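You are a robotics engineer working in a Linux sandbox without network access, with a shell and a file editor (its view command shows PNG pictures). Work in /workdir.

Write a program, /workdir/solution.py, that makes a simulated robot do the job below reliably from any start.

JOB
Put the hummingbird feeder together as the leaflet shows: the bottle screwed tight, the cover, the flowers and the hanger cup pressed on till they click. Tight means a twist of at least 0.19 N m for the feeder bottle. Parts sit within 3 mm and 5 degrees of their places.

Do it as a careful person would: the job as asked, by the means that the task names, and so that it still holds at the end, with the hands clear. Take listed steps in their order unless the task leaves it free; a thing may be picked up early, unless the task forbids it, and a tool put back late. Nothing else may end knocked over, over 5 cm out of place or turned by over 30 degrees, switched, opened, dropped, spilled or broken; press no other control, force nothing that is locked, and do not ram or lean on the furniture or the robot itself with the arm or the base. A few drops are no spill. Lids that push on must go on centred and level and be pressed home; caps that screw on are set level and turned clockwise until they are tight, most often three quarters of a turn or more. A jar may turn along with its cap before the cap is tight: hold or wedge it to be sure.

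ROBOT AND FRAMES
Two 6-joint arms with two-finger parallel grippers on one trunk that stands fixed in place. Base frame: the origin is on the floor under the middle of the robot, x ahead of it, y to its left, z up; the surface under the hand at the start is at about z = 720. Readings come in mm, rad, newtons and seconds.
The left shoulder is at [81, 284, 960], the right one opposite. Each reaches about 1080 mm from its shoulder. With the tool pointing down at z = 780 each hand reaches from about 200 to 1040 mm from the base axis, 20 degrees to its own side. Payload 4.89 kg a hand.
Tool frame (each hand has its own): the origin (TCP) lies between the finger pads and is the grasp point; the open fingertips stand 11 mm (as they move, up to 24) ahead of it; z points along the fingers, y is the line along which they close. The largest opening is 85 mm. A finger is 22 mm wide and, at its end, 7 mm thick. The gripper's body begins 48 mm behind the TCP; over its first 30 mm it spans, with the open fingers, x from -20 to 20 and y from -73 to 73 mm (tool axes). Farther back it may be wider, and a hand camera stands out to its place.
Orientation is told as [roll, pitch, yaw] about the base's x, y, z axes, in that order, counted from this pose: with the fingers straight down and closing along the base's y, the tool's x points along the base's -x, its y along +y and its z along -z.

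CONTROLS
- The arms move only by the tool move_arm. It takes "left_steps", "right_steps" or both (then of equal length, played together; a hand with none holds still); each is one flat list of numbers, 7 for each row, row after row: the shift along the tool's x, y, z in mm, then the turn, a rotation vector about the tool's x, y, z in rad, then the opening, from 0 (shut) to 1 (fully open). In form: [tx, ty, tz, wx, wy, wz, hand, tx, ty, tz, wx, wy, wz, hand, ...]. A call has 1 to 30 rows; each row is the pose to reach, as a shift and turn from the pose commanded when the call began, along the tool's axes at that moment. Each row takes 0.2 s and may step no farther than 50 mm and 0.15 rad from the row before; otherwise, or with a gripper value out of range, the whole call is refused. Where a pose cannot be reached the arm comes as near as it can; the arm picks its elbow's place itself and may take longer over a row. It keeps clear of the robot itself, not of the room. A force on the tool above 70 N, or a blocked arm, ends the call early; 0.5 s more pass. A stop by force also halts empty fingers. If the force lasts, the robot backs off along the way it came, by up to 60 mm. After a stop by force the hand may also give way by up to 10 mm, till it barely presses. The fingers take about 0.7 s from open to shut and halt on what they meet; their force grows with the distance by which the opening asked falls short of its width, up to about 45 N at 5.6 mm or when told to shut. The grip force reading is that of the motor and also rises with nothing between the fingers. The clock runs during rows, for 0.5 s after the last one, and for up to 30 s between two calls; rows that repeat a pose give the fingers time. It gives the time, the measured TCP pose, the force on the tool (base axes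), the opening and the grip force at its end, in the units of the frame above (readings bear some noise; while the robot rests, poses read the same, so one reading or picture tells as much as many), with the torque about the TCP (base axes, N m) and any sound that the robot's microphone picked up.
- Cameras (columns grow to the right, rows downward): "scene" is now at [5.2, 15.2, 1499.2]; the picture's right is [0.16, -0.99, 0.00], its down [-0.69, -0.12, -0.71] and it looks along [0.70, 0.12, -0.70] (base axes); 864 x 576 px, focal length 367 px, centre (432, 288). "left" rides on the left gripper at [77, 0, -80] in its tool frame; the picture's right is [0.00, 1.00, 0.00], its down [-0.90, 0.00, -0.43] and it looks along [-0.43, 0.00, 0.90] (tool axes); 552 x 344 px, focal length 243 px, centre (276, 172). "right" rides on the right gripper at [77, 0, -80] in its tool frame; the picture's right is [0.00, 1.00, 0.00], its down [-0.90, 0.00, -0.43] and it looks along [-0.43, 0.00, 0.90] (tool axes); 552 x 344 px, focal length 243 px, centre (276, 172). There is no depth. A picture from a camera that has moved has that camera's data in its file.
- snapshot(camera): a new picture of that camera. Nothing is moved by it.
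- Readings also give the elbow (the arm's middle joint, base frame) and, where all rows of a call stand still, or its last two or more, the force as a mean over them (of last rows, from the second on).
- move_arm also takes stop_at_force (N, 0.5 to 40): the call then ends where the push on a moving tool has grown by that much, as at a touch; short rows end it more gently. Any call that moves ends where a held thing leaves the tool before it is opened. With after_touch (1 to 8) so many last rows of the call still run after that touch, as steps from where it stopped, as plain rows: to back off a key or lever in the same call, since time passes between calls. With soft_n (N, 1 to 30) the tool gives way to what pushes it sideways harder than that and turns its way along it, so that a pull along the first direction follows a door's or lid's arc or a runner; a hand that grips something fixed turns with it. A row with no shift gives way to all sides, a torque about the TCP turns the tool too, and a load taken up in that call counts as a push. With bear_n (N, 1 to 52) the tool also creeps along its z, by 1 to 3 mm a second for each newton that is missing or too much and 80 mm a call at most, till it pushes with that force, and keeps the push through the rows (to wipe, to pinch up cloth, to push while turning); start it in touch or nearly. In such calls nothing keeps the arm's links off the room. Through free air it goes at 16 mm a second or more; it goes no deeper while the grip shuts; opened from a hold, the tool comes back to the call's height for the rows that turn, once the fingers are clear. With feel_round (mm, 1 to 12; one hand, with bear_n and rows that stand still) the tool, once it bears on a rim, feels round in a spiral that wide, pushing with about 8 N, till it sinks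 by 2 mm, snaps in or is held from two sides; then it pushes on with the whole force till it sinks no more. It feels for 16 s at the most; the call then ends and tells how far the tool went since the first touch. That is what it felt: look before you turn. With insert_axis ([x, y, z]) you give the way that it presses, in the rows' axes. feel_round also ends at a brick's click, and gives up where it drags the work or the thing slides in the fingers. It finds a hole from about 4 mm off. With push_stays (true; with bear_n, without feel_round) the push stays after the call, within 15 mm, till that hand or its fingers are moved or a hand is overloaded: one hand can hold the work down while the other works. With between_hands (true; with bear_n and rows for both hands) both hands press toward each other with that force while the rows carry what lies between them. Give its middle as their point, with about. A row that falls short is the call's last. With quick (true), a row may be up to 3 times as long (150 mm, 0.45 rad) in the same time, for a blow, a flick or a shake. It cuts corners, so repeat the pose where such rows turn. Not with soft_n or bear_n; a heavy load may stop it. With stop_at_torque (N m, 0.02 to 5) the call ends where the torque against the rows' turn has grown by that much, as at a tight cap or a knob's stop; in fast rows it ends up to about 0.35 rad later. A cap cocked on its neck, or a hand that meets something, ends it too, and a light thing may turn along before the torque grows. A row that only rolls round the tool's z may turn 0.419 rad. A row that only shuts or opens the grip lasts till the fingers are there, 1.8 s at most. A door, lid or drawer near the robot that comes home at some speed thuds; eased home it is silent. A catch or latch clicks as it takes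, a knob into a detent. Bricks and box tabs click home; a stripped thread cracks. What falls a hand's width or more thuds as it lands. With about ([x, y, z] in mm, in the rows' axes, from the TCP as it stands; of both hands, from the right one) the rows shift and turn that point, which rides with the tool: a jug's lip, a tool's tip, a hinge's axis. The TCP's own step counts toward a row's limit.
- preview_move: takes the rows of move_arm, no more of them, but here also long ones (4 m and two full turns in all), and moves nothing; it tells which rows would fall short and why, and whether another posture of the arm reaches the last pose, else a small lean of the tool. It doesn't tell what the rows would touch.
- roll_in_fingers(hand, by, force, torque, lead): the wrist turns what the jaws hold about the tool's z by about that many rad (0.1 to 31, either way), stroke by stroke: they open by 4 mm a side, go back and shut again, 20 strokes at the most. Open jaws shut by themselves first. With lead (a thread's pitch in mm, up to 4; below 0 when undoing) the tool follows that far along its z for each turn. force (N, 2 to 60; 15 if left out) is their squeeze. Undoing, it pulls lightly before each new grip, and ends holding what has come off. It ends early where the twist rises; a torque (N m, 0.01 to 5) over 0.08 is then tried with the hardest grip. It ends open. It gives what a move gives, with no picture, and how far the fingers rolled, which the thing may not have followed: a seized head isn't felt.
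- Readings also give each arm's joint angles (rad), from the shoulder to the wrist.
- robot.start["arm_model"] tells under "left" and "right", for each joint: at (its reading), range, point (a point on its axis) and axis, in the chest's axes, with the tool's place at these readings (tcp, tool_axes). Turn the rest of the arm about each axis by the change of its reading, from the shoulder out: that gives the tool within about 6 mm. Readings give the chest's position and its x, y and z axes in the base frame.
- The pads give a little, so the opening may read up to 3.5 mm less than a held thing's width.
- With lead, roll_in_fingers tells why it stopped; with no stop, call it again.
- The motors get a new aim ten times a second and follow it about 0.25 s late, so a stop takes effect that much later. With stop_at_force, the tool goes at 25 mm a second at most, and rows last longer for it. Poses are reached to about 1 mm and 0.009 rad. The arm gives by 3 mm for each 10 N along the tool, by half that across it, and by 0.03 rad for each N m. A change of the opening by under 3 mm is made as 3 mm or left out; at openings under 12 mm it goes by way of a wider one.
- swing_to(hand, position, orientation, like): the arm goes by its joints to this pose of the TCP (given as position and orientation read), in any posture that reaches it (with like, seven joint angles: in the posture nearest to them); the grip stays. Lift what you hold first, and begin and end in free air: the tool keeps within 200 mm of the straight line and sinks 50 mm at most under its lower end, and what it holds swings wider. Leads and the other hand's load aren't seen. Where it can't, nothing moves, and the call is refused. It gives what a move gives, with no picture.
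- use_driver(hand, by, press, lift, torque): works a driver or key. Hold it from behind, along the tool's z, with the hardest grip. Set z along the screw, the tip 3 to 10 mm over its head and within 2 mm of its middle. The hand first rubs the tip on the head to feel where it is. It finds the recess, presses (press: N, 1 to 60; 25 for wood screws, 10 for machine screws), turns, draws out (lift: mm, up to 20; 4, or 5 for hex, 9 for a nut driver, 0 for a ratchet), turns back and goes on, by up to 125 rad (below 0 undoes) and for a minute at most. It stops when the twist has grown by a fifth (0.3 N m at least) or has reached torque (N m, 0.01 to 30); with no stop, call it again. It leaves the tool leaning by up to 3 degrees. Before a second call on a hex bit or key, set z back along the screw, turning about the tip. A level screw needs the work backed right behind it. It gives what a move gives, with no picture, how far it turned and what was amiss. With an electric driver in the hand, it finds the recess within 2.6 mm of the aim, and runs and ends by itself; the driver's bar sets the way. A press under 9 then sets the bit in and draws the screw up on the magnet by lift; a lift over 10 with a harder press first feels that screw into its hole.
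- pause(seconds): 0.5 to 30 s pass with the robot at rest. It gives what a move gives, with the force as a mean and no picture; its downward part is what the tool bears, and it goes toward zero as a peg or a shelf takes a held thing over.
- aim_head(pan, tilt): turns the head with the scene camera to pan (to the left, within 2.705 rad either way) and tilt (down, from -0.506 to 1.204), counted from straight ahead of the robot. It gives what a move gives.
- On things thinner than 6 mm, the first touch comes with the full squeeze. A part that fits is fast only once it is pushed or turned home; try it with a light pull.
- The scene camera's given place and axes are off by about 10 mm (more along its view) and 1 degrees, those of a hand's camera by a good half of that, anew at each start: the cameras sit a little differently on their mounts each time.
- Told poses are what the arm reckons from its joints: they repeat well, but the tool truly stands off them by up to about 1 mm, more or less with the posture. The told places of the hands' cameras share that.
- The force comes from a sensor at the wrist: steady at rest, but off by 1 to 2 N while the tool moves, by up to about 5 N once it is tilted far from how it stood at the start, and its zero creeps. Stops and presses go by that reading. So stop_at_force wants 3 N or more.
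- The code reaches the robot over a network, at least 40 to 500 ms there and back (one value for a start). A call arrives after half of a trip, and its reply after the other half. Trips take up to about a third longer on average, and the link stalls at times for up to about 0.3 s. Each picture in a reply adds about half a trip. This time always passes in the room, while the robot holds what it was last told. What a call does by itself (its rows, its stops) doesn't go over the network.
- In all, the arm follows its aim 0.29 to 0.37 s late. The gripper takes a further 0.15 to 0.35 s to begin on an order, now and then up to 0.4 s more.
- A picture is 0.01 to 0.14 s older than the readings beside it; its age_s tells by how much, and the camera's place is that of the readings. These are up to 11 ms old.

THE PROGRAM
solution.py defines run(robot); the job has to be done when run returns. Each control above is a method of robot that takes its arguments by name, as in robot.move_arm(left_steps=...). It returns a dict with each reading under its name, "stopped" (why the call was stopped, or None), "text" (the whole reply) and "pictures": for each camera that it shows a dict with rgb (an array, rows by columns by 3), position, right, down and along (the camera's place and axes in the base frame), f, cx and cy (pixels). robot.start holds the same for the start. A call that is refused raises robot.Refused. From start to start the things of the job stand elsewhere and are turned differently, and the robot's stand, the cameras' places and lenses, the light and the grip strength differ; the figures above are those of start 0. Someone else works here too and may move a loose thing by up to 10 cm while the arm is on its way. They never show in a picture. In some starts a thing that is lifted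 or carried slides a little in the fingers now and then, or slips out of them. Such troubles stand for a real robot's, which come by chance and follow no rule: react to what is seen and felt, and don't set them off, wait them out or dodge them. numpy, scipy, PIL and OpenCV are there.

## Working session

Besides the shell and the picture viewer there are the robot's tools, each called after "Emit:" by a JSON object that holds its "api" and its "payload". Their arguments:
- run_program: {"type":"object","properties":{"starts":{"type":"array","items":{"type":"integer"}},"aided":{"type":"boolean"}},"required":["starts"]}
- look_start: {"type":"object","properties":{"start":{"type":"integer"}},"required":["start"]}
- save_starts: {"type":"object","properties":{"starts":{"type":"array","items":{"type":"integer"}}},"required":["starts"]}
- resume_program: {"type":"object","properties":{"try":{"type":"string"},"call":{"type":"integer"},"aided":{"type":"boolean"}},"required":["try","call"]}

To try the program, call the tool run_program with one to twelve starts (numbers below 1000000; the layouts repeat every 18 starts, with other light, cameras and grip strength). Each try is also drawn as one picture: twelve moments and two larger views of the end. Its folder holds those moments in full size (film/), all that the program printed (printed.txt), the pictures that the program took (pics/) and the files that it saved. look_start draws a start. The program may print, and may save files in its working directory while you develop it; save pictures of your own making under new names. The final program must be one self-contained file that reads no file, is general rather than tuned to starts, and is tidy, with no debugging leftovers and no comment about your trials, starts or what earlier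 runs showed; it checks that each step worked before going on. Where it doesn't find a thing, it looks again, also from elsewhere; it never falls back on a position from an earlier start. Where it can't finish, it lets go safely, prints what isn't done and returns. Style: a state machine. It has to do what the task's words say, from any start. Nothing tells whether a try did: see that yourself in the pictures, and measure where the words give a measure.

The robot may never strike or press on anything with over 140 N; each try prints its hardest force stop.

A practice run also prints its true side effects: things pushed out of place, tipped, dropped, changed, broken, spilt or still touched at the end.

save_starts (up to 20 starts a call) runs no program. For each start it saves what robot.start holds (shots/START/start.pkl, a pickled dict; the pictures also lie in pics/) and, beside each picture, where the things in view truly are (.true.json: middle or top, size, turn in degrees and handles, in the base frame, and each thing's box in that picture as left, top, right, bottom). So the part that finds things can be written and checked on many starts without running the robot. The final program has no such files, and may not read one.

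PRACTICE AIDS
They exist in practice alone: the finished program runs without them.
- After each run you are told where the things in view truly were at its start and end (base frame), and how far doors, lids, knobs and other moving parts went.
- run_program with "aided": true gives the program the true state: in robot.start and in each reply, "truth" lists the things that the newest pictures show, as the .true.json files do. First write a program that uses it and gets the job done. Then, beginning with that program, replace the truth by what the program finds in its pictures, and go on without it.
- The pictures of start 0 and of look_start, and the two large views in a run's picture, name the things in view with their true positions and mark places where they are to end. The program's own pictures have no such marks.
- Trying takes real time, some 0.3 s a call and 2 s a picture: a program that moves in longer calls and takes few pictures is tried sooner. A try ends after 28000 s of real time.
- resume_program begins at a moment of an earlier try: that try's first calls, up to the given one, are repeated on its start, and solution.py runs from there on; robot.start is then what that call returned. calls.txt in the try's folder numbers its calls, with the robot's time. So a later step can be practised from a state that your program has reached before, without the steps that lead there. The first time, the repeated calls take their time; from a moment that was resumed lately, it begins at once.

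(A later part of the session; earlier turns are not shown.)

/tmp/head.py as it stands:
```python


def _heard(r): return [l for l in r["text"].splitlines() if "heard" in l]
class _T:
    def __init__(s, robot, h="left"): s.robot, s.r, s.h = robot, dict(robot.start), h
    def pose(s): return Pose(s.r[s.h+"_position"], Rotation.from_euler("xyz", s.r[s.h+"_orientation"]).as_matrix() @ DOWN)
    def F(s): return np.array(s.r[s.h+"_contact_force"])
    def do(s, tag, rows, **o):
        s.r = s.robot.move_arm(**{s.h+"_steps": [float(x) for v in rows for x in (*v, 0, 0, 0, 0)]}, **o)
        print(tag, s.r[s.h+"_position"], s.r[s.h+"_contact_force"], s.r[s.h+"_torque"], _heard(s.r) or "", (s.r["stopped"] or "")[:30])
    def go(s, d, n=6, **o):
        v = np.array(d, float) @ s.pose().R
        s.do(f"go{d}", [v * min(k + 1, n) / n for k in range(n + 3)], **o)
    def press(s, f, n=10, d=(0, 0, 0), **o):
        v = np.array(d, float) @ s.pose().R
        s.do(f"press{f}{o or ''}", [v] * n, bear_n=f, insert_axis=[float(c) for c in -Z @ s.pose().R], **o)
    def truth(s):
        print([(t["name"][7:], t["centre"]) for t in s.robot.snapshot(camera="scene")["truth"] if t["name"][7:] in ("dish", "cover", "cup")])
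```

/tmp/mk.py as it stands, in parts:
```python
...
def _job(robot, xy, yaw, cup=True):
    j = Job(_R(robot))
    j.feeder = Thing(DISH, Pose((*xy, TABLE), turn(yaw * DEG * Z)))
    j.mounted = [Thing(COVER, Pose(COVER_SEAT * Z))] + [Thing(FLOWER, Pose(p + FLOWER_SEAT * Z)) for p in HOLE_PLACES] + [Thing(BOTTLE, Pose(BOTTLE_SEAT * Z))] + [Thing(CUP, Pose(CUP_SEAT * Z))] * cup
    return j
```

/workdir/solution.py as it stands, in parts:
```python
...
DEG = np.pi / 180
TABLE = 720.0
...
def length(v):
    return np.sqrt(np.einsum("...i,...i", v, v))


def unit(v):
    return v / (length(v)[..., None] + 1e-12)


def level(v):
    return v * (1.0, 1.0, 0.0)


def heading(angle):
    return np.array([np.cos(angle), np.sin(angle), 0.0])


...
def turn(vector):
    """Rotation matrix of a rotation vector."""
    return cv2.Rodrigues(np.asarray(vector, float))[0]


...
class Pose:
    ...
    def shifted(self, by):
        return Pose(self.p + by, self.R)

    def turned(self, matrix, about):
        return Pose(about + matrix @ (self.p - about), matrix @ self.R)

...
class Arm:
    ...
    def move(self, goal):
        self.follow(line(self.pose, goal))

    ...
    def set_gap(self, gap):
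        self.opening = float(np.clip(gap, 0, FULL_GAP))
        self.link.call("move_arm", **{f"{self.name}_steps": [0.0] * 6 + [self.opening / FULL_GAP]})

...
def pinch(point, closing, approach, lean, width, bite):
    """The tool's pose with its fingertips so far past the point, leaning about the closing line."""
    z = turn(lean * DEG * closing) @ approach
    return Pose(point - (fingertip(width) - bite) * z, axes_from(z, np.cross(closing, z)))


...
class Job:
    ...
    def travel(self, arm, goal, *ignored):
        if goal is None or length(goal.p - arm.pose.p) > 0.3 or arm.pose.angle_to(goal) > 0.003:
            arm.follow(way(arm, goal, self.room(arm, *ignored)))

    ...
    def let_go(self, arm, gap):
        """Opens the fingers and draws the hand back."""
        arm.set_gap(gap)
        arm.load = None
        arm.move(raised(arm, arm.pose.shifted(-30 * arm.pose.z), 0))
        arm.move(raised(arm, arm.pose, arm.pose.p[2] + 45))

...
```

```bash
cd /workdir; for d in runs/044_* runs/030_* runs/029_* runs/027_* runs/026_*; do [ -f $d/trace.txt ] || continue; n=$(grep -n "the cup is pressed home" $d/trace.txt | tail -1 | cut -d: -f1); [ -z "$n" ] && continue; echo "$d $(head -$n $d/trace.txt | grep 'held cup' | tail -1 | cut -c1-170) $(head -$n $d/trace.txt | tail -4 | grep -o 'heard.*')"; done
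```

```text
runs/044_start3008    # pic 60 held cup [742.  98. 947.] tilt0.3 s0.72 ERR[ 0.1  0.7 -0.8] truetilt0 seen0.64 surp0.3 dfoot [ 0.1 -0.1 -0.2] dang 0.3 foot [742.   97.8 917.7] heard: snap']
runs/044_start3010    # pic 60 held cup [661.  56. 948.] tilt0.6 s0.83 ERR[ 0.5  0.4 -0.3] truetilt1 seen0.64 surp0.6 dfoot [ 0.2  0.1 -0.4] dang 0.6 foot [660.5  56.1 918.2] heard: snap']
runs/044_start3012    # pic 61 held cup [662.  80. 947.] tilt0.2 s0.85 ERR[-0.1  0.3  0.4] truetilt1 seen0.65 surp0.3 dfoot [ 0.1  0.  -0.2] dang 0.3 foot [661.8  80.2 917.9] heard: snap']
runs/044_start3016    # pic 57 held cup [661. 118. 948.] tilt0.3 s0.80 ERR[-0.1  0.6  0.5] truetilt0 seen0.67 surp0.2 dfoot [-0.   0.  -0.1] dang 0.3 foot [660.9 117.4 918. ] heard: snap']
runs/044_start3018    # pic 64 held cup [642.  99. 947.] tilt0.4 s0.86 ERR[0.1 0.4 0.2] truetilt0 seen0.67 surp0.2 dfoot [ 0.  -0.  -0.1] dang 0.2 foot [642.1  99.2 917.7] heard: snap']
runs/044_start3021    # pic 60 held cup [662. 135. 948.] tilt1.7 s0.79 ERR[-0.1 -1.3  0.7] truetilt0 seen0.64 surp1.3 dfoot [-0.3 -0.8 -0.1] dang 1.3 foot [662.1 135.6 918.2] heard: snap']
runs/044_start3025    # pic 57 held cup [660. 159. 947.] tilt0.2 s0.77 ERR[0.2 0.5 0.4] truetilt0 seen0.65 surp0.1 dfoot [ 0.   0.1 -0. ] dang 0.1 foot [660.2 159.6 917.9] heard: snap']
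runs/044_start3029    # pic 57 held cup [580. -63. 947.] tilt0.1 s0.78 ERR[0.2 0.5 0.2] truetilt0 seen0.66 surp0.2 dfoot [-0.1 -0.1  0.1] dang 0.2 foot [580.2 -63.5 917.7] heard: snap']
runs/044_start3033    # pic 58 held cup [663. 256. 947.] tilt0.1 s0.75 ERR[ 0.2  1.  -0.2] truetilt1 seen0.65 surp0.2 dfoot [-0.  -0.   0.1] dang 0.2 foot [663.2 256.  917.3] heard: snap, pop']
runs/044_start3040    # pic 62 held cup [706. 248. 948.] tilt0.5 s0.79 ERR[-1.   0.7 -0.2] truetilt1 seen0.65 surp0.2 dfoot [-0.  -0.  -0.1] dang 0.3 foot [706.1 248.  918.3] heard: snap']
runs/044_start3041    # pic 60 held cup [ 622. -104.  947.] tilt0.4 s0.80 ERR[0.7 0.8 0.3] truetilt0 seen0.66 surp0.1 dfoot [ 0.1  0.  -0.1] dang 0.1 foot [ 621.9 -104.3  917.8] heard: snap']
runs/030_start3006    # pic 80 held cup [583.  19. 948.] tilt0.4 s0.81 ERR[ 1.2 -0.9 -0.5] truetilt0 seen0.65 surp0.5 dfoot [ 0.2  0.1 -0.4] dang 0.4 foot [583.2  18.9 918. ] heard: snap']
runs/030_start3007    # pic 57 held cup [661. 157. 947.] tilt0.5 s0.77 ERR[ 0.3 -0.4 -0.9] truetilt0 seen0.65 surp0.2 dfoot [ 0.2 -0.  -0.1] dang 0.3 foot [661.4 156.9 917.6] heard: snap']
runs/030_start3009    # pic 76 held cup [539.  60. 947.] tilt0.5 s0.80 ERR[ 0.  -0.1  0.5] truetilt1 seen0.64 surp0.3 dfoot [ 0.  -0.   0.2] dang 0.4 foot [539.2  60.1 918. ] heard: snap']
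runs/030_start3011    # pic 57 held cup [580. -61. 948.] tilt0.8 s0.82 ERR[-0.4 -0.   0.7] truetilt0 seen0.65 surp0.6 dfoot [-0.2 -0.  -0.1] dang 0.9 foot [579.6 -61.4 918.2] heard: snap']
runs/030_start3013    # pic 58 held cup [719. 195. 947.] tilt0.4 s0.87 ERR[0.4 1.5 0.1] truetilt0 seen0.65 surp0.5 dfoot [ 0.2  0.  -0.4] dang 0.5 foot [719.5 194.3 917.6] heard: snap']
runs/030_start3014    # pic 85 held cup [640. 216. 948.] tilt0.8 s0.76 ERR[-0.2 -0.1 -0.3] truetilt1 seen0.65 surp0.2 dfoot [-0.1  0.  -0.1] dang 0.3 foot [640.1 215.6 918.2] heard: snap']
runs/030_start3015    # pic 59 held cup [661. 259. 947.] tilt0.3 s0.87 ERR[ 0.4 -0.4 -0.8] truetilt0 seen0.65 surp0.2 dfoot [0.  0.1 0.1] dang 0.2 foot [661.5 258.8 917.7] heard: snap']
runs/030_start3017    # pic 65 held cup [601. 195. 947.] tilt0.5 s0.76 ERR[-0.4  0.8  0.2] truetilt0 seen0.66 surp0.3 dfoot [ 0.1 -0.  -0.2] dang 0.3 foot [600.6 194.6 917.7] heard: snap']
runs/030_start3019    # pic 68 held cup [622. 137. 948.] tilt0.3 s0.80 ERR[-0.5  0.3 -0. ] truetilt0 seen0.65 surp0.8 dfoot [-0.3  0.4  0.6] dang 0.5 foot [621.5 137.1 918.5] heard: snap']
runs/030_start3020    # pic 60 held cup [646. 161. 947.] tilt0.4 s0.78 ERR[ 0.5 -0.2  0.5] truetilt1 seen0.66 surp1.4 dfoot [-0.2 -0.7 -0.1] dang 0.7 foot [645.5 161.  918. ] heard: snap']
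runs/030_start3022    # pic 62 held cup [705. 248. 948.] tilt1.1 s0.77 ERR[-0.  -0.7  1.3] truetilt1 seen0.64 surp1.5 dfoot [ 0.5 -0.2 -1.3] dang 1.2 foot [705.2 248.8 918.8] heard: snap, pop']
runs/030_start3023    # pic 60 held cup [ 623. -102.  948.] tilt0.2 s0.86 ERR[0.1 1.2 0.5] truetilt0 seen0.64 surp0.2 dfoot [ 0.1 -0.  -0.2] dang 0.2 foot [ 623.  -101.8  918. ] heard: snap']
runs/029_start2002    # pic 60 held cup [661.  59. 947.] tilt0.2 s0.81 ERR[-0.2 -1.2  0.3] truetilt1 seen0.65 surp0.1 dfoot [-0.  0.  0.] dang 0.1 foot [660.7  58.8 917.8] heard: snap']
runs/029_start2003    # pic 57 held cup [557. -64. 947.] tilt0.4 s0.76 ERR[ 0.  -0.4  0. ] truetilt0 seen0.65 surp0.4 dfoot [-0.3  0.   0.2] dang 0.3 foot [557.1 -64.6 917.5] heard: snap']
runs/029_start2004    # pic 61 held cup [661.  81. 948.] tilt0.4 s0.89 ERR[ 0.9 -1.   0.1] truetilt1 seen0.66 surp0.3 dfoot [ 0.  -0.1  0.1] dang 0.3 foot [660.8  81.1 918.7] heard: snap']
runs/029_start2005    # pic 58 held cup [713. 195. 947.] tilt0.1 s0.92 ERR[-0.3 -1.1 -0.5] truetilt0 seen0.65 surp0.3 dfoot [-0.1 -0.1  0.2] dang 0.2 foot [712.6 194.9 918. ] heard: snap']
runs/029_start2006    # pic 66 held cup [580.  36. 948.] tilt0.2 s0.85 ERR[0.7 0.4 0.6] truetilt1 seen0.65 surp0.2 dfoot [-0.   0.  -0.1] dang 0.2 foot [579.8  36.5 918.1] heard: snap']
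runs/029_start2007    # pic 57 held cup [540. 178. 946.] tilt0.4 s0.79 ERR[-1.3  0.2  0.4] truetilt1 seen0.65 surp0.8 dfoot [-0.2  0.1  0.7] dang 0.4 foot [539.5 178.2 916.9] heard: snap']
runs/029_start2008    # pic 57 held cup [680. 120. 949.] tilt0.5 s0.91 ERR[ 0.2 -0.9  0.8] truetilt1 seen0.66 surp0.1 dfoot [-0.1  0.   0. ] dang 0.1 foot [680.4 120.1 919.3] heard: snap']
runs/029_start2009    # pic 77 held cup [579. 177. 947.] tilt0.8 s0.88 ERR[-0.5  0.1 -0.5] truetilt0 seen0.65 surp0.4 dfoot [ 0.2 -0.1  0. ] dang 0.6 foot [578.2 176.9 917. ] heard: snap']
runs/029_start2010    # pic 60 held cup [621.  82. 948.] tilt1.1 s0.83 ERR[-3.2  0.8  0. ] truetilt1 seen0.65 surp1.8 dfoot [ 0.7  0.1 -1.8] dang 0.9 foot [621.4  81.6 918.5] heard: snap']
runs/029_start2011    # pic 78 held cup [600. 121. 948.] tilt0.3 s0.84 ERR[0.2 0.6 0.8] truetilt0 seen0.64 surp0.1 dfoot [-0. -0.  0.] dang 0.1 foot [600.3 120.7 918.3] heard: snap']
runs/029_start2013    # pic 61 held cup [661. 141. 947.] tilt0.0 s0.79 ERR[-0.4  0.6 -0.7] truetilt0 seen0.65 surp0.3 dfoot [ 0.3  0.  -0.2] dang 0.1 foot [660.7 140.6 917.8] heard: snap']
runs/027_start55    # pic 59 held cup [660. 159. 948.] tilt0.5 s0.90 ERR[-0.4  0.1  0.7] truetilt1 seen0.63 surp0.2 dfoot [ 0.1  0.1 -0. ] dang 0.3 foot [659.4 159.3 918.2] heard: snap']
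runs/027_start56    # pic 61 held cup [740.  99. 948.] tilt0.5 s0.93 ERR[0.2 0.2 0.5] truetilt1 seen0.65 surp0.0 dfoot [-0.  0.  0.] dang 0.0 foot [740.3  99.4 918. ] heard: snap']
runs/027_start57    # pic 63 held cup [536.  58. 948.] tilt0.7 s0.80 ERR[-2.4  1.3  1.3] truetilt2 seen0.63 surp1.2 dfoot [ 0.4 -0.1 -1. ] dang 0.9 foot [535.9  58.2 918.8] heard: snap']
runs/027_start59    # pic 57 held cup [563. -62. 948.] tilt0.1 s0.81 ERR[-0.3  0.4 -0.4] truetilt1 seen0.65 surp0.2 dfoot [-0.1  0.   0. ] dang 0.1 foot [562.6 -61.7 918.1] heard: snap']
runs/027_start60    # pic 61 held cup [660.  82. 947.] tilt0.3 s0.78 ERR[ 0.6 -1.  -0.1] truetilt0 seen0.65 surp0.2 dfoot [ 0.2 -0.1 -0. ] dang 0.3 foot [659.5  82.  917.4] heard: snap']
runs/027_start63    # pic 60 held cup [541. 179. 948.] tilt0.6 s0.86 ERR[-0.9 -0.2  0.3] truetilt0 seen0.65 surp0.5 dfoot [ 0.4  0.  -0.5] dang 0.3 foot [541.4 178.8 918.8] heard: snap']
runs/027_start65    # pic 60 held cup [580. 178. 948.] tilt0.3 s0.89 ERR[-0.5 -0.3  0.6] truetilt0 seen0.64 surp0.3 dfoot [ 0.1 -0.1 -0.2] dang 0.2 foot [579.5 177.9 918.1] heard: snap']
runs/027_start66    # pic 67 held cup [618.  74. 950.] tilt0.8 s0.83 ERR[ 0.   0.3 -0.1] truetilt1 seen0.64 surp3.1 dfoot [ 1.2 -0.  -3.5] dang 0.9 foot [617.7  74.2 920.4] heard: snap']
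runs/027_start68    # pic 60 held cup [583. 121. 947.] tilt0.4 s0.72 ERR[0.1 0.2 1.1] truetilt1 seen0.65 surp0.6 dfoot [ 0.6  0.1 -0.5] dang 0.5 foot [583.  121.4 917.6] heard: snap']
runs/027_start69    # pic 60 held cup [660. 138. 948.] tilt0.2 s0.85 ERR[ 0.9  0.1 -0.3] truetilt0 seen0.66 surp0.3 dfoot [-0.2 -0.   0.2] dang 0.3 foot [659.8 138.1 918.2] heard: snap']
runs/027_start70    # pic 61 held cup [704. 248. 948.] tilt0.1 s0.87 ERR[0.2 0.  0.1] truetilt0 seen0.64 surp0.1 dfoot [ 0.  -0.1  0. ] dang 0.1 foot [704.2 248.  918.6] heard: snap']
runs/027_start71    # pic 100 held cup [584. 198. 947.] tilt0.2 s0.85 ERR[-0.5 -0.4  1. ] truetilt0 seen0.58 surp0.2 dfoot [-0.  0.  0.] dang 0.2 foot [583.5 197.7 917.5] heard: snap']
runs/026_start54    # pic 74 held cup [581.  19. 948.] tilt0.1 s0.87 ERR[ 0.6 -0.6 -1.3] truetilt1 seen0.65 surp0.1 dfoot [ 0.1 -0.  -0.1] dang 0.0 foot [580.5  19.3 918.2] heard: snap']
runs/026_start58    # pic 64 held cup [662.  58. 947.] tilt0.0 s0.81 ERR[-0.5  0.1 -0.5] truetilt0 seen0.66 surp0.4 dfoot [0.  0.  0.2] dang 0.4 foot [661.5  58.1 918. ] heard: snap']
runs/026_start61    # pic 58 held cup [715. 194. 947.] tilt0.1 s0.91 ERR[-0.3 -0.  -0.3] truetilt1 seen0.65 surp0.0 dfoot [ 0.  0. -0.] dang 0.0 foot [714.8 194.  917.2] heard: snap']
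runs/026_start62    # pic 68 held cup [581.  37. 947.] tilt0.1 s0.85 ERR[-0.4 -0.1  0.4] truetilt1 seen0.65 surp0.2 dfoot [-0.1 -0.   0.2] dang 0.2 foot [580.6  36.9 917.9] heard: snap']
runs/026_start64    # pic 68 held cup [678. 117. 947.] tilt0.2 s0.85 ERR[-0.4 -0.6 -0.8] truetilt0 seen0.67 surp0.3 dfoot [0.  0.  0.1] dang 0.2 foot [677.5 117.3 917.7] heard: snap']
runs/026_start67    # pic 95 held cup [598. 116. 948.] tilt0.3 s0.86 ERR[ 0.8 -0.5 -0.3] truetilt1 seen0.66 surp0.1 dfoot [-0.  0. -0.] dang 0.2 foot [598.  116.6 918.2] heard: snap']
```

```bash
cd /workdir; cat dev/b_shapes.py; ls runs/028_start1001; ls runs/044_start3033
```

```text
# -------------------------------------------------------------------------------------- shapes

def circle(radius, z, x=0.0, y=0.0, count=48):
    a = np.arange(count) * 2 * np.pi / count
    return np.stack([x + radius * np.cos(a), y + radius * np.sin(a), np.full(count, z)], axis=1)


def lathe(*profile, **where):
    """Convex solid of revolution through (radius, z) pairs."""
    return np.vstack([circle(r, z, **where) for r, z in profile])


def corners(xs, ys, zs):
    return np.array(list(product(xs, ys, zs)), float)


@dataclass(eq=False)
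class Shape:
    """A kind of thing, in its own axes: z is its axis, and z = 0 its foot."""
    name: str
    tint: str                                   # which colour map shows it
    solids: list                                # convex point sets that give its outline
    middle: float                               # z of the point that it is located by
    radius: float                               # half its width
    drums: list = field(default_factory=list)   # (radius, z0, z1): the room it takes
    boxes: list = field(default_factory=list)   # (pose, half sizes): the room it takes
    tilts: tuple = (0,)                         # degrees: the tilts at which it rests on the table,
    yaws: tuple = tuple(range(0, 360, 15))      # where its axis may point when it lies,
    spins: tuple = (0,)                         # and the turns about its axis that look different
    holes: list = field(default_factory=list)   # rims of dark holes
    rings: list = field(default_factory=list)   # thin parts whose outer edge shows from near by
    flowers: list = field(default_factory=list)     # poses of flowers that sit on it
    count: int = 1


HOLE_PLACES = [41.0 * heading(a) for a in np.arange(4) * 90 * DEG]
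PLATE_TOP, COLLAR_TOP, BOTTLE_TOP = 12.6, 33.0, 160.0
COVER_SEAT, FLOWER_SEAT, BOTTLE_START, BOTTLE_SEAT, CUP_SEAT = 19.3, 22.0, 43.0, 31.0, 181.0
RING_RADIUS, RING_Z = 79.8, 18.5

DISH = Shape("dish", "red", [lathe((55, 0), (57.3, 3.5), (58.2, 26), count=64)], 13, 57,
             drums=[(58, 0, 26), (83, 15, 21)],
             rings=[lathe(*((RING_RADIUS + 2.4 * np.cos(a), RING_Z + 2.4 * np.sin(a)) for a in (-1, -0.5, 0, 0.5, 1)),
                          count=64)])
COVER = Shape("cover", "red",
              [lathe((59.8, 9.8), (59.8, 10.8), (58.1, PLATE_TOP), count=64),
               lathe((51, 0), (51, 9.8)), lathe((20.6, PLATE_TOP), (20.6, COLLAR_TOP))], 12, 60,
              drums=[(60, 0, PLATE_TOP), (21, 0, COLLAR_TOP)],
              holes=[circle(4.8, PLATE_TOP, x, y, 16) for x, y, _ in HOLE_PLACES])
FLOWER = Shape("flower", "yellow",
               [lathe((6.7, 21.7), (6.9, 22.8), (6.7, 24), x=x, y=y, count=20)
                for x, y, _ in (8.7 * heading(a) for a in np.arange(5) * 72 * DEG)]
               + [lathe((8.05, 10.3), (8.05, 22), count=20), lathe((1.3, 0.2), (4.15, 3), (4.15, 11), count=16)],
               22.6, 15,
               drums=[(15.2, 21.3, 24), (8, 10, 22), (4, 0, 10)],
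               tilts=(0, 62.5, 180), spins=(0, 18, 36, 54), count=4)
BOTTLE = Shape("bottle", "clear",
               [lathe((13.6, 0.3), (13.6, 27)), lathe((13.6, 26), (27.9, 46.7), (27.9, 135.5), (20, 147.8)),
                lathe((9, 146), (9, BOTTLE_TOP), count=24)], 80, 28,
               drums=[(28, 38, 148), (20, 25, 38), (13.5, 0, 25), (9, 148, BOTTLE_TOP)],
               tilts=(90,))
CUP = Shape("cup", "red", [lathe((13.8, 0), (13.8, 15)), lathe((13.8, 11.5), (23.8, 15), (23.8, 34))], 24.5, 24,
            drums=[(24, 14.5, 34), (14, 0, 14.5), (11, 34, 51), (4, 51, 59)], tilts=(92, 0, 56, 128))
RACK = Shape("flower block", "dark", [corners((-100, 100), (-25, 25), (0, 18))], 18, 100,
             boxes=[(Pose(9 * Z), (100, 25, 9))],
             holes=[circle(5, 18, x, 0, 16) for x in (-75, -25, 25, 75)])
BLOCK = Shape("bottle block", "dark", [corners((-35, 35), (-35, 35), (0, 24))], 24, 35,
              boxes=[(Pose(12 * Z), (35, 35, 12))], holes=[circle(15, 24, count=32)])
LEAFLET = Shape("leaflet", "white", [corners([0], np.linspace(-210, 210, 8), np.linspace(0, 306, 8))], 153, 120,
                boxes=[(Pose((90, 0, 123)), (90, 210, 183))], tilts=(30,),
                yaws=tuple(np.arange(-45, 46, 7.5)))
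OPEN_PADS = Shape("open pads", "black",
                  [np.vstack([corners((-11, 11), ys, [-27])]
                             + [corners(np.array([-1, 1]) * (5.2 + 5.8 * np.cos(a)), ys, [5.4 + 5.8 * np.sin(a)])
                                for a in np.arange(4) * 30 * DEG]) for ys in ((-49.4, -42.9), (42.9, 49.4))], 0, 50)
LOOSE = (COVER, CUP, BOTTLE, FLOWER, RACK, BLOCK)


@dataclass(eq=False)
class Thing:
    """A shape at a pose."""
    shape: Shape
    pose: Pose
    score: float = 0.0
    propped: bool = False       # it rests on something other than the bare table

    @property
    def middle(self):
        return self.pose.p + self.shape.middle * self.pose.z

    @property
    def tilt(self):
        return angle_between(self.pose.z, Z)

    def distance(self, points):
        """How far each point lies outside the thing (below zero: inside)."""
        own = self.pose.inner(points)
        radial = np.hypot(own[:, 0], own[:, 1])
        excess = [np.stack([radial - r, np.abs(own[:, 2] - (z0 + z1) / 2) - (z1 - z0) / 2], axis=1)
                  for r, z0, z1 in self.shape.drums]
        excess += [np.abs(pose.inner(own)) - half for pose, half in self.shape.boxes]
        return np.min([length(np.maximum(e, 0)) + np.minimum(e.max(axis=1), 0) for e in excess], axis=0)


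def feeder_shape(mounted):
    """The dish with the cover and the flowers that are on it."""
    if not mounted:
        return DISH
    flowers = [thing.pose for thing in mounted if thing.shape is FLOWER]
    return replace(DISH, solids=DISH.solids + [solid + COVER_SEAT * Z for solid in COVER.solids[::2]],
                   holes=[rim + COVER_SEAT * Z for rim, place in zip(COVER.holes, HOLE_PLACES)
                          if all(length(level(flower.p) - place) > 10 for flower in flowers)], flowers=flowers)


def on_table(shape, place, R):
    """The pose of a thing with these axes that touches the table, its middle over this place."""
    lowest = min([(solid @ R[2]).min() for solid in shape.solids]
                 + [z * R[2, 2] - r * np.hypot(*R[2, :2]) for r, *ends in shape.drums for z in ends])
    return Pose(level(place - shape.middle * R[:, 2]) + (TABLE - lowest) * Z, R)


def resting(shape, place, tilt=0.0, yaw=0.0, spin=0.0):
    """The same, with the axes given in degrees."""
    return on_table(shape, place, turn(yaw * DEG * Z) @ turn(tilt * DEG * Y) @ turn(spin * DEG * Z))


def fingertip(gap):
    """How far the fingertips stand ahead of the TCP."""
    return 24.1 - 13.6 * (max(gap - 8.0, 0.0) / 77) ** 2.15


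def finger_solids(gap):
    """Pads and links of both fingers, in the tool's axes."""
    tip, half = fingertip(gap), gap / 2
    solids = []
    for side in (-1, 1):
        pad = corners((-11, 11), (half, half + 7), (tip - 38, tip))
        back = np.vstack([corners((-8, 8), (half + 7, half + 9), (tip - 6,)),
                          corners((-14, 14), (half + 1, half + 20), (tip - 44,))])
        link = np.vstack([corners((-20, 20), (half - 1, half + 28), (tip - 42,)),
                          corners((-20, 20), (8, 30 + gap / 2), (-62,))])
        solids += [solid * (1, side, 1) for solid in (pad, back, link)]
    return solids


calls.txt
film
film.png
pics
printed.txt
solution.py
calls.txt
film
film.png
log.pkl
pics
printed.txt
solution.py
trace.txt
```

```bash
cd /workdir; cat dev/a_geo.py /tmp/head.py > solution.py; cat >> solution.py <<'E'
def run(robot):
    t=_T(robot)
    print(t.pose().z.round(2), t.pose().y.round(2))
    for f in (14.6,22.6,25,27,29,31,33):
        t.press(f,soft_n=1.5)
        if _heard(t.r): break
    t.press(1.6,6,soft_n=1.5)
    t.truth()
E
```

```text
(no output)
```

Emit:
{"api": "resume_program", "payload": {"try": "044_start3033", "call": 258, "aided": true}}

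```text
start 3033: the program ran to its end; ended at 604 s after 7 calls; force stops 0; side effects: hf moat is still touched; picture: runs/045_start3033/film.png
truly, at the start (base frame, mm): feeder dish middle [845.0, 159.0, 733.0], turned -80.0 degrees; feeder cover middle [851.0, 348.0, 736.0], turned -92.0 degrees; feeder flower middle [659.0, 111.0, 732.0], turned -91.0 degrees; feeder flower middle [630.0, 60.0, 732.0], turned 135.0 degrees; feeder flower middle [864.0, -193.0, 732.0], turned 96.0 degrees; feeder flower middle [599.0, -71.0, 732.0], turned 35.0 degrees; feeder bottle middle [801.0, -92.0, 748.0], turned 17.0 degrees; hanger cup middle [702.0, 512.0, 744.0], turned 172.0 degrees; flower block middle [725.0, -65.0, 729.0], turned -90.0 degrees
truly, at the end (base frame, mm): feeder dish middle [661.0, 256.0, 733.0], turned -65.0 degrees; feeder cover middle [661.0, 256.0, 756.0], turned -95.0 degrees; feeder flower middle [688.0, 225.0, 754.0], turned -114.0 degrees; feeder flower middle [635.0, 288.0, 754.0], turned 132.0 degrees; feeder flower middle [693.0, 282.0, 754.0], turned 135.0 degrees; feeder flower middle [630.0, 230.0, 754.0], turned 29.0 degrees; feeder bottle middle [662.0, 256.0, 831.0], turned -100.0 degrees; hanger cup middle [662.0, 256.0, 931.0], turned -90.0 degrees; flower block middle [725.0, -65.0, 729.0], turned -90.0 degrees; bottle block middle [860.0, -20.0, 732.0], turned -90.0 degrees
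[-0.01  0.73 -0.69] [-1.   -0.    0.01]
press14.6{'soft_n': 1.5} [662.9, 250.1, 931.6] [-0.4, -0.9, 14.5] [0.16, -0.15, -0.04]  
press22.6{'soft_n': 1.5} [663.1, 250.1, 931.4] [-1.2, -1.3, 24.2] [0.18, -0.12, -0.05]  
press25{'soft_n': 1.5} [663.3, 250.3, 931.4] [-1.1, -1.5, 24.2] [0.2, -0.11, -0.05]  
press27{'soft_n': 1.5} [663.2, 249.8, 931.1] [-1.6, -0.1, 26.6] [0.24, -0.12, -0.05]  
press29{'soft_n': 1.5} [662.9, 250.0, 930.2] [-2.2, -1.2, 28.8] [0.15, -0.1, -0.07] ['heard: snap'] 
press1.6{'soft_n': 1.5} [661.9, 251.5, 930.5] [-1.7, -1.8, 0.8] [0.19, -0.15, -0.08]  
[('dish', [661.0, 256.0, 733.0]), ('cover', [661.0, 256.0, 756.0]), ('cup', [662.0, 256.0, 931.0])]
```

```bash
cd /workdir; cat dev/a_geo.py /tmp/head.py > solution.py; cat >> solution.py <<'E'
def run(robot):
    t=_T(robot)
    for f in (14.6,22.6,30.6):
        t.press(f,soft_n=1.5)
        if _heard(t.r): break
    t.press(1.6,6,soft_n=1.5)
    t.truth()
E
sed -n 255,263p runs/044_start3033/calls.txt | cut -c1-200
```

```text
255 584.4 s snapshot
256 585.7 s move_arm
257 587.3 s move_arm
258 589.0 s move_arm
259 591.7 s move_arm
260 594.4 s move_arm
261 597.0 s move_arm
262 598.9 s move_arm
263 600.1 s move_arm
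```

Emit:
{"api": "resume_program", "payload": {"try": "044_start3033", "call": 258, "aided": true}}

```text
start 3033: the program ran to its end; ended at 599 s after 5 calls; force stops 0; side effects: hf moat is still touched; picture: runs/046_start3033/film.png
truly, at the start (base frame, mm): feeder dish middle [845.0, 159.0, 733.0], turned -80.0 degrees; feeder cover middle [851.0, 348.0, 736.0], turned -92.0 degrees; feeder flower middle [659.0, 111.0, 732.0], turned -91.0 degrees; feeder flower middle [630.0, 60.0, 732.0], turned 135.0 degrees; feeder flower middle [864.0, -193.0, 732.0], turned 96.0 degrees; feeder flower middle [599.0, -71.0, 732.0], turned 35.0 degrees; feeder bottle middle [801.0, -92.0, 748.0], turned 17.0 degrees; hanger cup middle [702.0, 512.0, 744.0], turned 172.0 degrees; flower block middle [725.0, -65.0, 729.0], turned -90.0 degrees
truly, at the end (base frame, mm): feeder dish middle [662.0, 256.0, 733.0], turned -65.0 degrees; feeder cover middle [661.0, 256.0, 756.0], turned -95.0 degrees; feeder flower middle [687.0, 225.0, 754.0], turned -114.0 degrees; feeder flower middle [635.0, 288.0, 754.0], turned 132.0 degrees; feeder flower middle [693.0, 283.0, 754.0], turned 135.0 degrees; feeder flower middle [630.0, 230.0, 754.0], turned 29.0 degrees; feeder bottle middle [661.0, 256.0, 831.0], turned -99.0 degrees; hanger cup middle [661.0, 256.0, 931.0], turned -90.0 degrees; flower block middle [725.0, -65.0, 729.0], turned -90.0 degrees; bottle block middle [860.0, -20.0, 732.0], turned -90.0 degrees
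press14.6{'soft_n': 1.5} [662.9, 250.1, 931.6] [-0.3, -0.8, 14.3] [0.18, -0.13, -0.03]  
press22.6{'soft_n': 1.5} [662.9, 249.9, 931.4] [-0.7, -0.1, 21.6] [0.23, -0.09, -0.03]  
press30.6{'soft_n': 1.5} [662.3, 250.2, 930.4] [0.4, -0.9, 30.9] [0.18, -0.07, -0.06] ['heard: snap, pop'] 
press1.6{'soft_n': 1.5} [661.7, 251.4, 930.5] [-2.1, -1.0, 2.9] [0.16, -0.12, -0.03]  
[('dish', [662.0, 256.0, 733.0]), ('cover', [661.0, 256.0, 756.0]), ('cup', [661.0, 256.0, 931.0])]
```

```bash
cd /workdir; cat dev/a_geo.py /tmp/head.py > solution.py; cat >> solution.py <<'E'
def run(robot):
    t=_T(robot)
    for f in (14.6,22.6,30.6):
        t.press(f,soft_n=1.5)
        if _heard(t.r): break
    t.press(1.6,6,soft_n=1.5)
    t.go((0,0,15))
    print([(q["name"], q["centre"], q["tilt"]) for q in robot.snapshot(camera="scene")["truth"] if "block" not in q["name"]])
E
```

```text
(no output)
```

Emit:
{"api": "resume_program", "payload": {"try": "044_start3033", "call": 258, "aided": true}}

```text
start 3033: the program ran to its end; ended at 601 s after 6 calls; force stops 0; side effects: hf moat is still touched; picture: runs/047_start3033/film.png
truly, at the start (base frame, mm): feeder dish middle [845.0, 159.0, 733.0], turned -80.0 degrees; feeder cover middle [851.0, 348.0, 736.0], turned -92.0 degrees; feeder flower middle [659.0, 111.0, 732.0], turned -91.0 degrees; feeder flower middle [630.0, 60.0, 732.0], turned 135.0 degrees; feeder flower middle [864.0, -193.0, 732.0], turned 96.0 degrees; feeder flower middle [599.0, -71.0, 732.0], turned 35.0 degrees; feeder bottle middle [801.0, -92.0, 748.0], turned 17.0 degrees; hanger cup middle [702.0, 512.0, 744.0], turned 172.0 degrees; flower block middle [725.0, -65.0, 729.0], turned -90.0 degrees
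truly, at the end (base frame, mm): feeder dish middle [661.0, 257.0, 747.0], turned -65.0 degrees; feeder cover middle [661.0, 257.0, 770.0], turned -95.0 degrees; feeder flower middle [687.0, 225.0, 768.0], turned -114.0 degrees; feeder flower middle [635.0, 288.0, 768.0], turned 132.0 degrees; feeder flower middle [693.0, 283.0, 768.0], turned 135.0 degrees; feeder flower middle [630.0, 231.0, 768.0], turned 29.0 degrees; feeder bottle middle [661.0, 257.0, 845.0], turned -100.0 degrees; hanger cup middle [661.0, 257.0, 945.0], turned -90.0 degrees; flower block middle [725.0, -65.0, 729.0], turned -90.0 degrees; bottle block middle [860.0, -20.0, 732.0], turned -90.0 degrees
press14.6{'soft_n': 1.5} [662.9, 250.1, 931.6] [-0.4, -0.9, 14.5] [0.16, -0.15, -0.04]  
press22.6{'soft_n': 1.5} [663.1, 250.1, 931.4] [-1.0, -1.5, 24.0] [0.18, -0.11, -0.03]  
press30.6{'soft_n': 1.5} [662.5, 250.2, 930.3] [0.2, -1.0, 28.3] [0.21, -0.16, -0.03] ['heard: snap'] 
press1.6{'soft_n': 1.5} [661.3, 251.5, 930.6] [-0.1, -1.3, 0.3] [0.15, -0.19, -0.05]  
go(0, 0, 15) [661.5, 251.7, 945.1] [-0.6, -1.2, -2.8] [0.19, -0.16, -0.07]  
[('feeder dish', [661.0, 257.0, 747.0], 0), ('feeder cover', [661.0, 257.0, 770.0], 0), ('feeder flower', [687.0, 225.0, 768.0], 0), ('feeder flower', [635.0, 288.0, 768.0], 0), ('feeder flower', [693.0, 283.0, 768.0], 0), ('feeder flower', [630.0, 231.0, 768.0], 0), ('feeder bottle', [661.0, 257.0, 845.0], 0), ('hanger cup', [661.0, 257.0, 945.0], 0)]
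```

```bash
cd /workdir; cat > /tmp/vert.py <<'E'

def _regrip(robot, xy, yaw=0.0, h="left"):
    j = _job(robot, xy, -95); arm = j.arms[h == "right"]
    j.link.robot.__class__.__getattr__ = lambda s, n: getattr(s.robot, n)
    arm.opening = 0
    arm.press(2, 6)
    j.let_go(arm, 66)
    tool = pinch(np.array([*xy, TABLE + 182.5 + 24.5]), heading(yaw * DEG + np.pi / 2), -Z, 0, 48, 12)
    if tool.x[0] > 0: tool = tool.turned(turn(np.pi * Z), tool.p)
    j.travel(arm, tool.shifted(78 * Z)); arm.move(tool); arm.set_gap(0)
    t = _T(robot, h); t.r = dict(j.link.readings); print("gap", arm.gap, t.F())
    return t
def _margin(t, d, pre):
    d = np.array([*d, 0.0]); t.press(14); 
    t.press(20, d=d * pre)
    for f in (26, 32, 38, 44):
        t.press(f)
        if _heard(t.r): break
    while "pop" not in str(_heard(t.r)) and abs(t.F() @ d) < 14 and t.r["clock"] < 700:
        t.press(f, 6, d=d * 0.5)
E
cat dev/[a-f]_*.py /tmp/head.py /tmp/mk.py /tmp/vert.py > solution.py; cat >> solution.py <<'E'
def run(robot):
    _margin(_regrip(robot,(663.1,255.5)),(0,1),1.0)
E
```

```text
(no output)
```

Emit:
{"api": "resume_program", "payload": {"try": "044_start3033", "call": 258, "aided": true}}

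```text
start 3033: the program ran to its end; ended at 619 s after 16 calls; force stops 0; side effects: hf moat is still touched; picture: runs/048_start3033/film.png
truly, at the start (base frame, mm): feeder dish middle [845.0, 159.0, 733.0], turned -80.0 degrees; feeder cover middle [851.0, 348.0, 736.0], turned -92.0 degrees; feeder flower middle [659.0, 111.0, 732.0], turned -91.0 degrees; feeder flower middle [630.0, 60.0, 732.0], turned 135.0 degrees; feeder flower middle [864.0, -193.0, 732.0], turned 96.0 degrees; feeder flower middle [599.0, -71.0, 732.0], turned 35.0 degrees; feeder bottle middle [801.0, -92.0, 748.0], turned 17.0 degrees; hanger cup middle [702.0, 512.0, 744.0], turned 172.0 degrees; flower block middle [725.0, -65.0, 729.0], turned -90.0 degrees
truly, at the end (base frame, mm): feeder dish middle [663.0, 256.0, 733.0], turned -65.0 degrees; feeder cover middle [663.0, 256.0, 756.0], turned -95.0 degrees; feeder flower middle [689.0, 225.0, 754.0], turned -114.0 degrees; feeder flower middle [637.0, 288.0, 754.0], turned 132.0 degrees; feeder flower middle [695.0, 282.0, 754.0], turned 135.0 degrees; feeder flower middle [631.0, 230.0, 754.0], turned 29.0 degrees; feeder bottle middle [663.0, 257.0, 831.0], turned -100.0 degrees; hanger cup middle [663.0, 257.0, 931.0], turned -90.0 degrees; flower block middle [725.0, -65.0, 729.0], turned -90.0 degrees; bottle block middle [860.0, -20.0, 732.0], turned -90.0 degrees
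gap 47.2 [0.2 0.2 2.7]
press14 [664.0, 255.7, 936.3] [-1.5, -0.1, 15.2] [0.12, 0.14, 0.02]  
press20 [663.9, 256.2, 936.3] [-2.0, -2.0, 19.4] [0.05, 0.15, 0.02]  
press26 [663.7, 255.8, 934.9] [-2.8, -2.0, 23.5] [0.05, 0.11, 0.03] ['heard: snap'] 
press26 [663.8, 255.8, 934.9] [-3.7, -1.9, 25.7] [0.07, 0.14, 0.03]  
press26 [663.8, 256.0, 934.9] [-3.8, -4.7, 27.7] [0.13, 0.15, 0.05]  
press26 [663.9, 256.2, 934.9] [-2.9, -4.3, 25.6] [0.07, 0.18, 0.06]  
press26 [663.8, 256.9, 935.2] [-3.1, -6.1, 25.8] [0.1, 0.09, 0.04] ['heard: pop']
```

```bash
cd /workdir; cat >> /tmp/vert.py <<'E'
def _pre(t, d, want, first=18):
    import builtins; d = np.array([*d, 0.0]); p = builtins.print; builtins.print = lambda *a: None
    z = t.F(); t.press(first, soft_n=1.5)
    for _ in range(12):
        if -(t.F() - z) @ d > want or _heard(t.r): break
        t.press(first, 5, d=d * 0.5)
    before = t.F()
    for f in (22, 26, 30, 36, 44):
        if _heard(t.r): break
        before = t.F(); t.press(f)
    builtins.print = p; print("zero", z, "before", before, "after", t.F(), _heard(t.r))
E
cat dev/[a-f]_*.py /tmp/head.py /tmp/mk.py /tmp/vert.py > solution.py; cat >> solution.py <<'E'
def run(robot):
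    _pre(_regrip(robot,(663.1,255.5)),(0,-1),4.0)
E
```

```text
(no output)
```

Emit:
{"api": "resume_program", "payload": {"try": "044_start3033", "call": 258}}

```text
start 3033: the program ran to its end; ended at 628 s after 21 calls; force stops 0; side effects: hf moat is still touched; picture: runs/049_start3033/film.png
truly, at the start (base frame, mm): feeder dish middle [845.0, 159.0, 733.0], turned -80.0 degrees; feeder cover middle [851.0, 348.0, 736.0], turned -92.0 degrees; feeder flower middle [659.0, 111.0, 732.0], turned -91.0 degrees; feeder flower middle [630.0, 60.0, 732.0], turned 135.0 degrees; feeder flower middle [864.0, -193.0, 732.0], turned 96.0 degrees; feeder flower middle [599.0, -71.0, 732.0], turned 35.0 degrees; feeder bottle middle [801.0, -92.0, 748.0], turned 17.0 degrees; hanger cup middle [702.0, 512.0, 744.0], turned 172.0 degrees; flower block middle [725.0, -65.0, 729.0], turned -90.0 degrees
truly, at the end (base frame, mm): feeder dish middle [663.0, 255.0, 733.0], turned -65.0 degrees; feeder cover middle [663.0, 255.0, 755.0], turned -95.0 degrees; feeder flower middle [689.0, 223.0, 754.0], turned -114.0 degrees; feeder flower middle [637.0, 286.0, 754.0], turned 131.0 degrees; feeder flower middle [695.0, 281.0, 754.0], turned 135.0 degrees; feeder flower middle [632.0, 228.0, 754.0], turned 29.0 degrees; feeder bottle middle [663.0, 255.0, 831.0], turned -100.0 degrees; hanger cup middle [663.0, 254.0, 931.0], turned -90.0 degrees; flower block middle [725.0, -65.0, 729.0], turned -90.0 degrees; bottle block middle [860.0, -20.0, 732.0], turned -90.0 degrees
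gap 48.0 [0.  0.1 0.2]
zero [0.  0.1 0.2] before [-3.1  3.5 29.5] after [-4.8  6.5 36.1] ['heard: snap, pop']
```

```bash
cd /workdir; cat >> /tmp/vert.py <<'E'
def _pre2(t, want, first=18):
    import builtins; want = np.array([*want, 0.0]); p = builtins.print; builtins.print = lambda *a: None
    z = t.F(); t.press(first, soft_n=1.5); f = first; hist = []
    while not _heard(t.r) and f < 45 and len(hist) < 40:
        err = level(t.F() - z) - want; hist.append(t.F())
        if length(err) > 1.0: t.press(f, 5, d=unit(err) * 0.5)
        else: f += 2; t.press(f, 8)
    builtins.print = p; print("zero", z, len(hist), "before", hist[-2:], "after", t.F(), _heard(t.r))
E
cat dev/[a-f]_*.py /tmp/head.py /tmp/mk.py /tmp/vert.py > solution.py; cat >> solution.py <<'E'
def run(robot):
    _pre2(_regrip(robot,(663.1,255.5)),(0,4.0),20)
E
```

```text
(no output)
```

Emit:
{"api": "resume_program", "payload": {"try": "044_start3033", "call": 258}}

```text
start 3033: the program ran to its end; ended at 651 s after 35 calls; force stops 0; side effects: hf moat is still touched; picture: runs/050_start3033/film.png
truly, at the start (base frame, mm): feeder dish middle [845.0, 159.0, 733.0], turned -80.0 degrees; feeder cover middle [851.0, 348.0, 736.0], turned -92.0 degrees; feeder flower middle [659.0, 111.0, 732.0], turned -91.0 degrees; feeder flower middle [630.0, 60.0, 732.0], turned 135.0 degrees; feeder flower middle [864.0, -193.0, 732.0], turned 96.0 degrees; feeder flower middle [599.0, -71.0, 732.0], turned 35.0 degrees; feeder bottle middle [801.0, -92.0, 748.0], turned 17.0 degrees; hanger cup middle [702.0, 512.0, 744.0], turned 172.0 degrees; flower block middle [725.0, -65.0, 729.0], turned -90.0 degrees
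truly, at the end (base frame, mm): feeder dish middle [663.0, 254.0, 733.0], turned -65.0 degrees; feeder cover middle [663.0, 254.0, 755.0], turned -95.0 degrees; feeder flower middle [689.0, 222.0, 754.0], turned -114.0 degrees; feeder flower middle [637.0, 285.0, 754.0], turned 132.0 degrees; feeder flower middle [694.0, 280.0, 754.0], turned 135.0 degrees; feeder flower middle [631.0, 228.0, 754.0], turned 29.0 degrees; feeder bottle middle [663.0, 254.0, 831.0], turned -100.0 degrees; hanger cup middle [663.0, 253.0, 931.0], turned -90.0 degrees; flower block middle [725.0, -65.0, 729.0], turned -90.0 degrees; bottle block middle [860.0, -20.0, 732.0], turned -90.0 degrees
gap 48.0 [-0.1  0.1  0.5]
zero [-0.1  0.1  0.5] 25 before [array([-1. ,  3.6, 31. ]), array([-0.8,  3.5, 31. ])] after [-1.6  6.4 31.6] ['heard: snap, pop']
```

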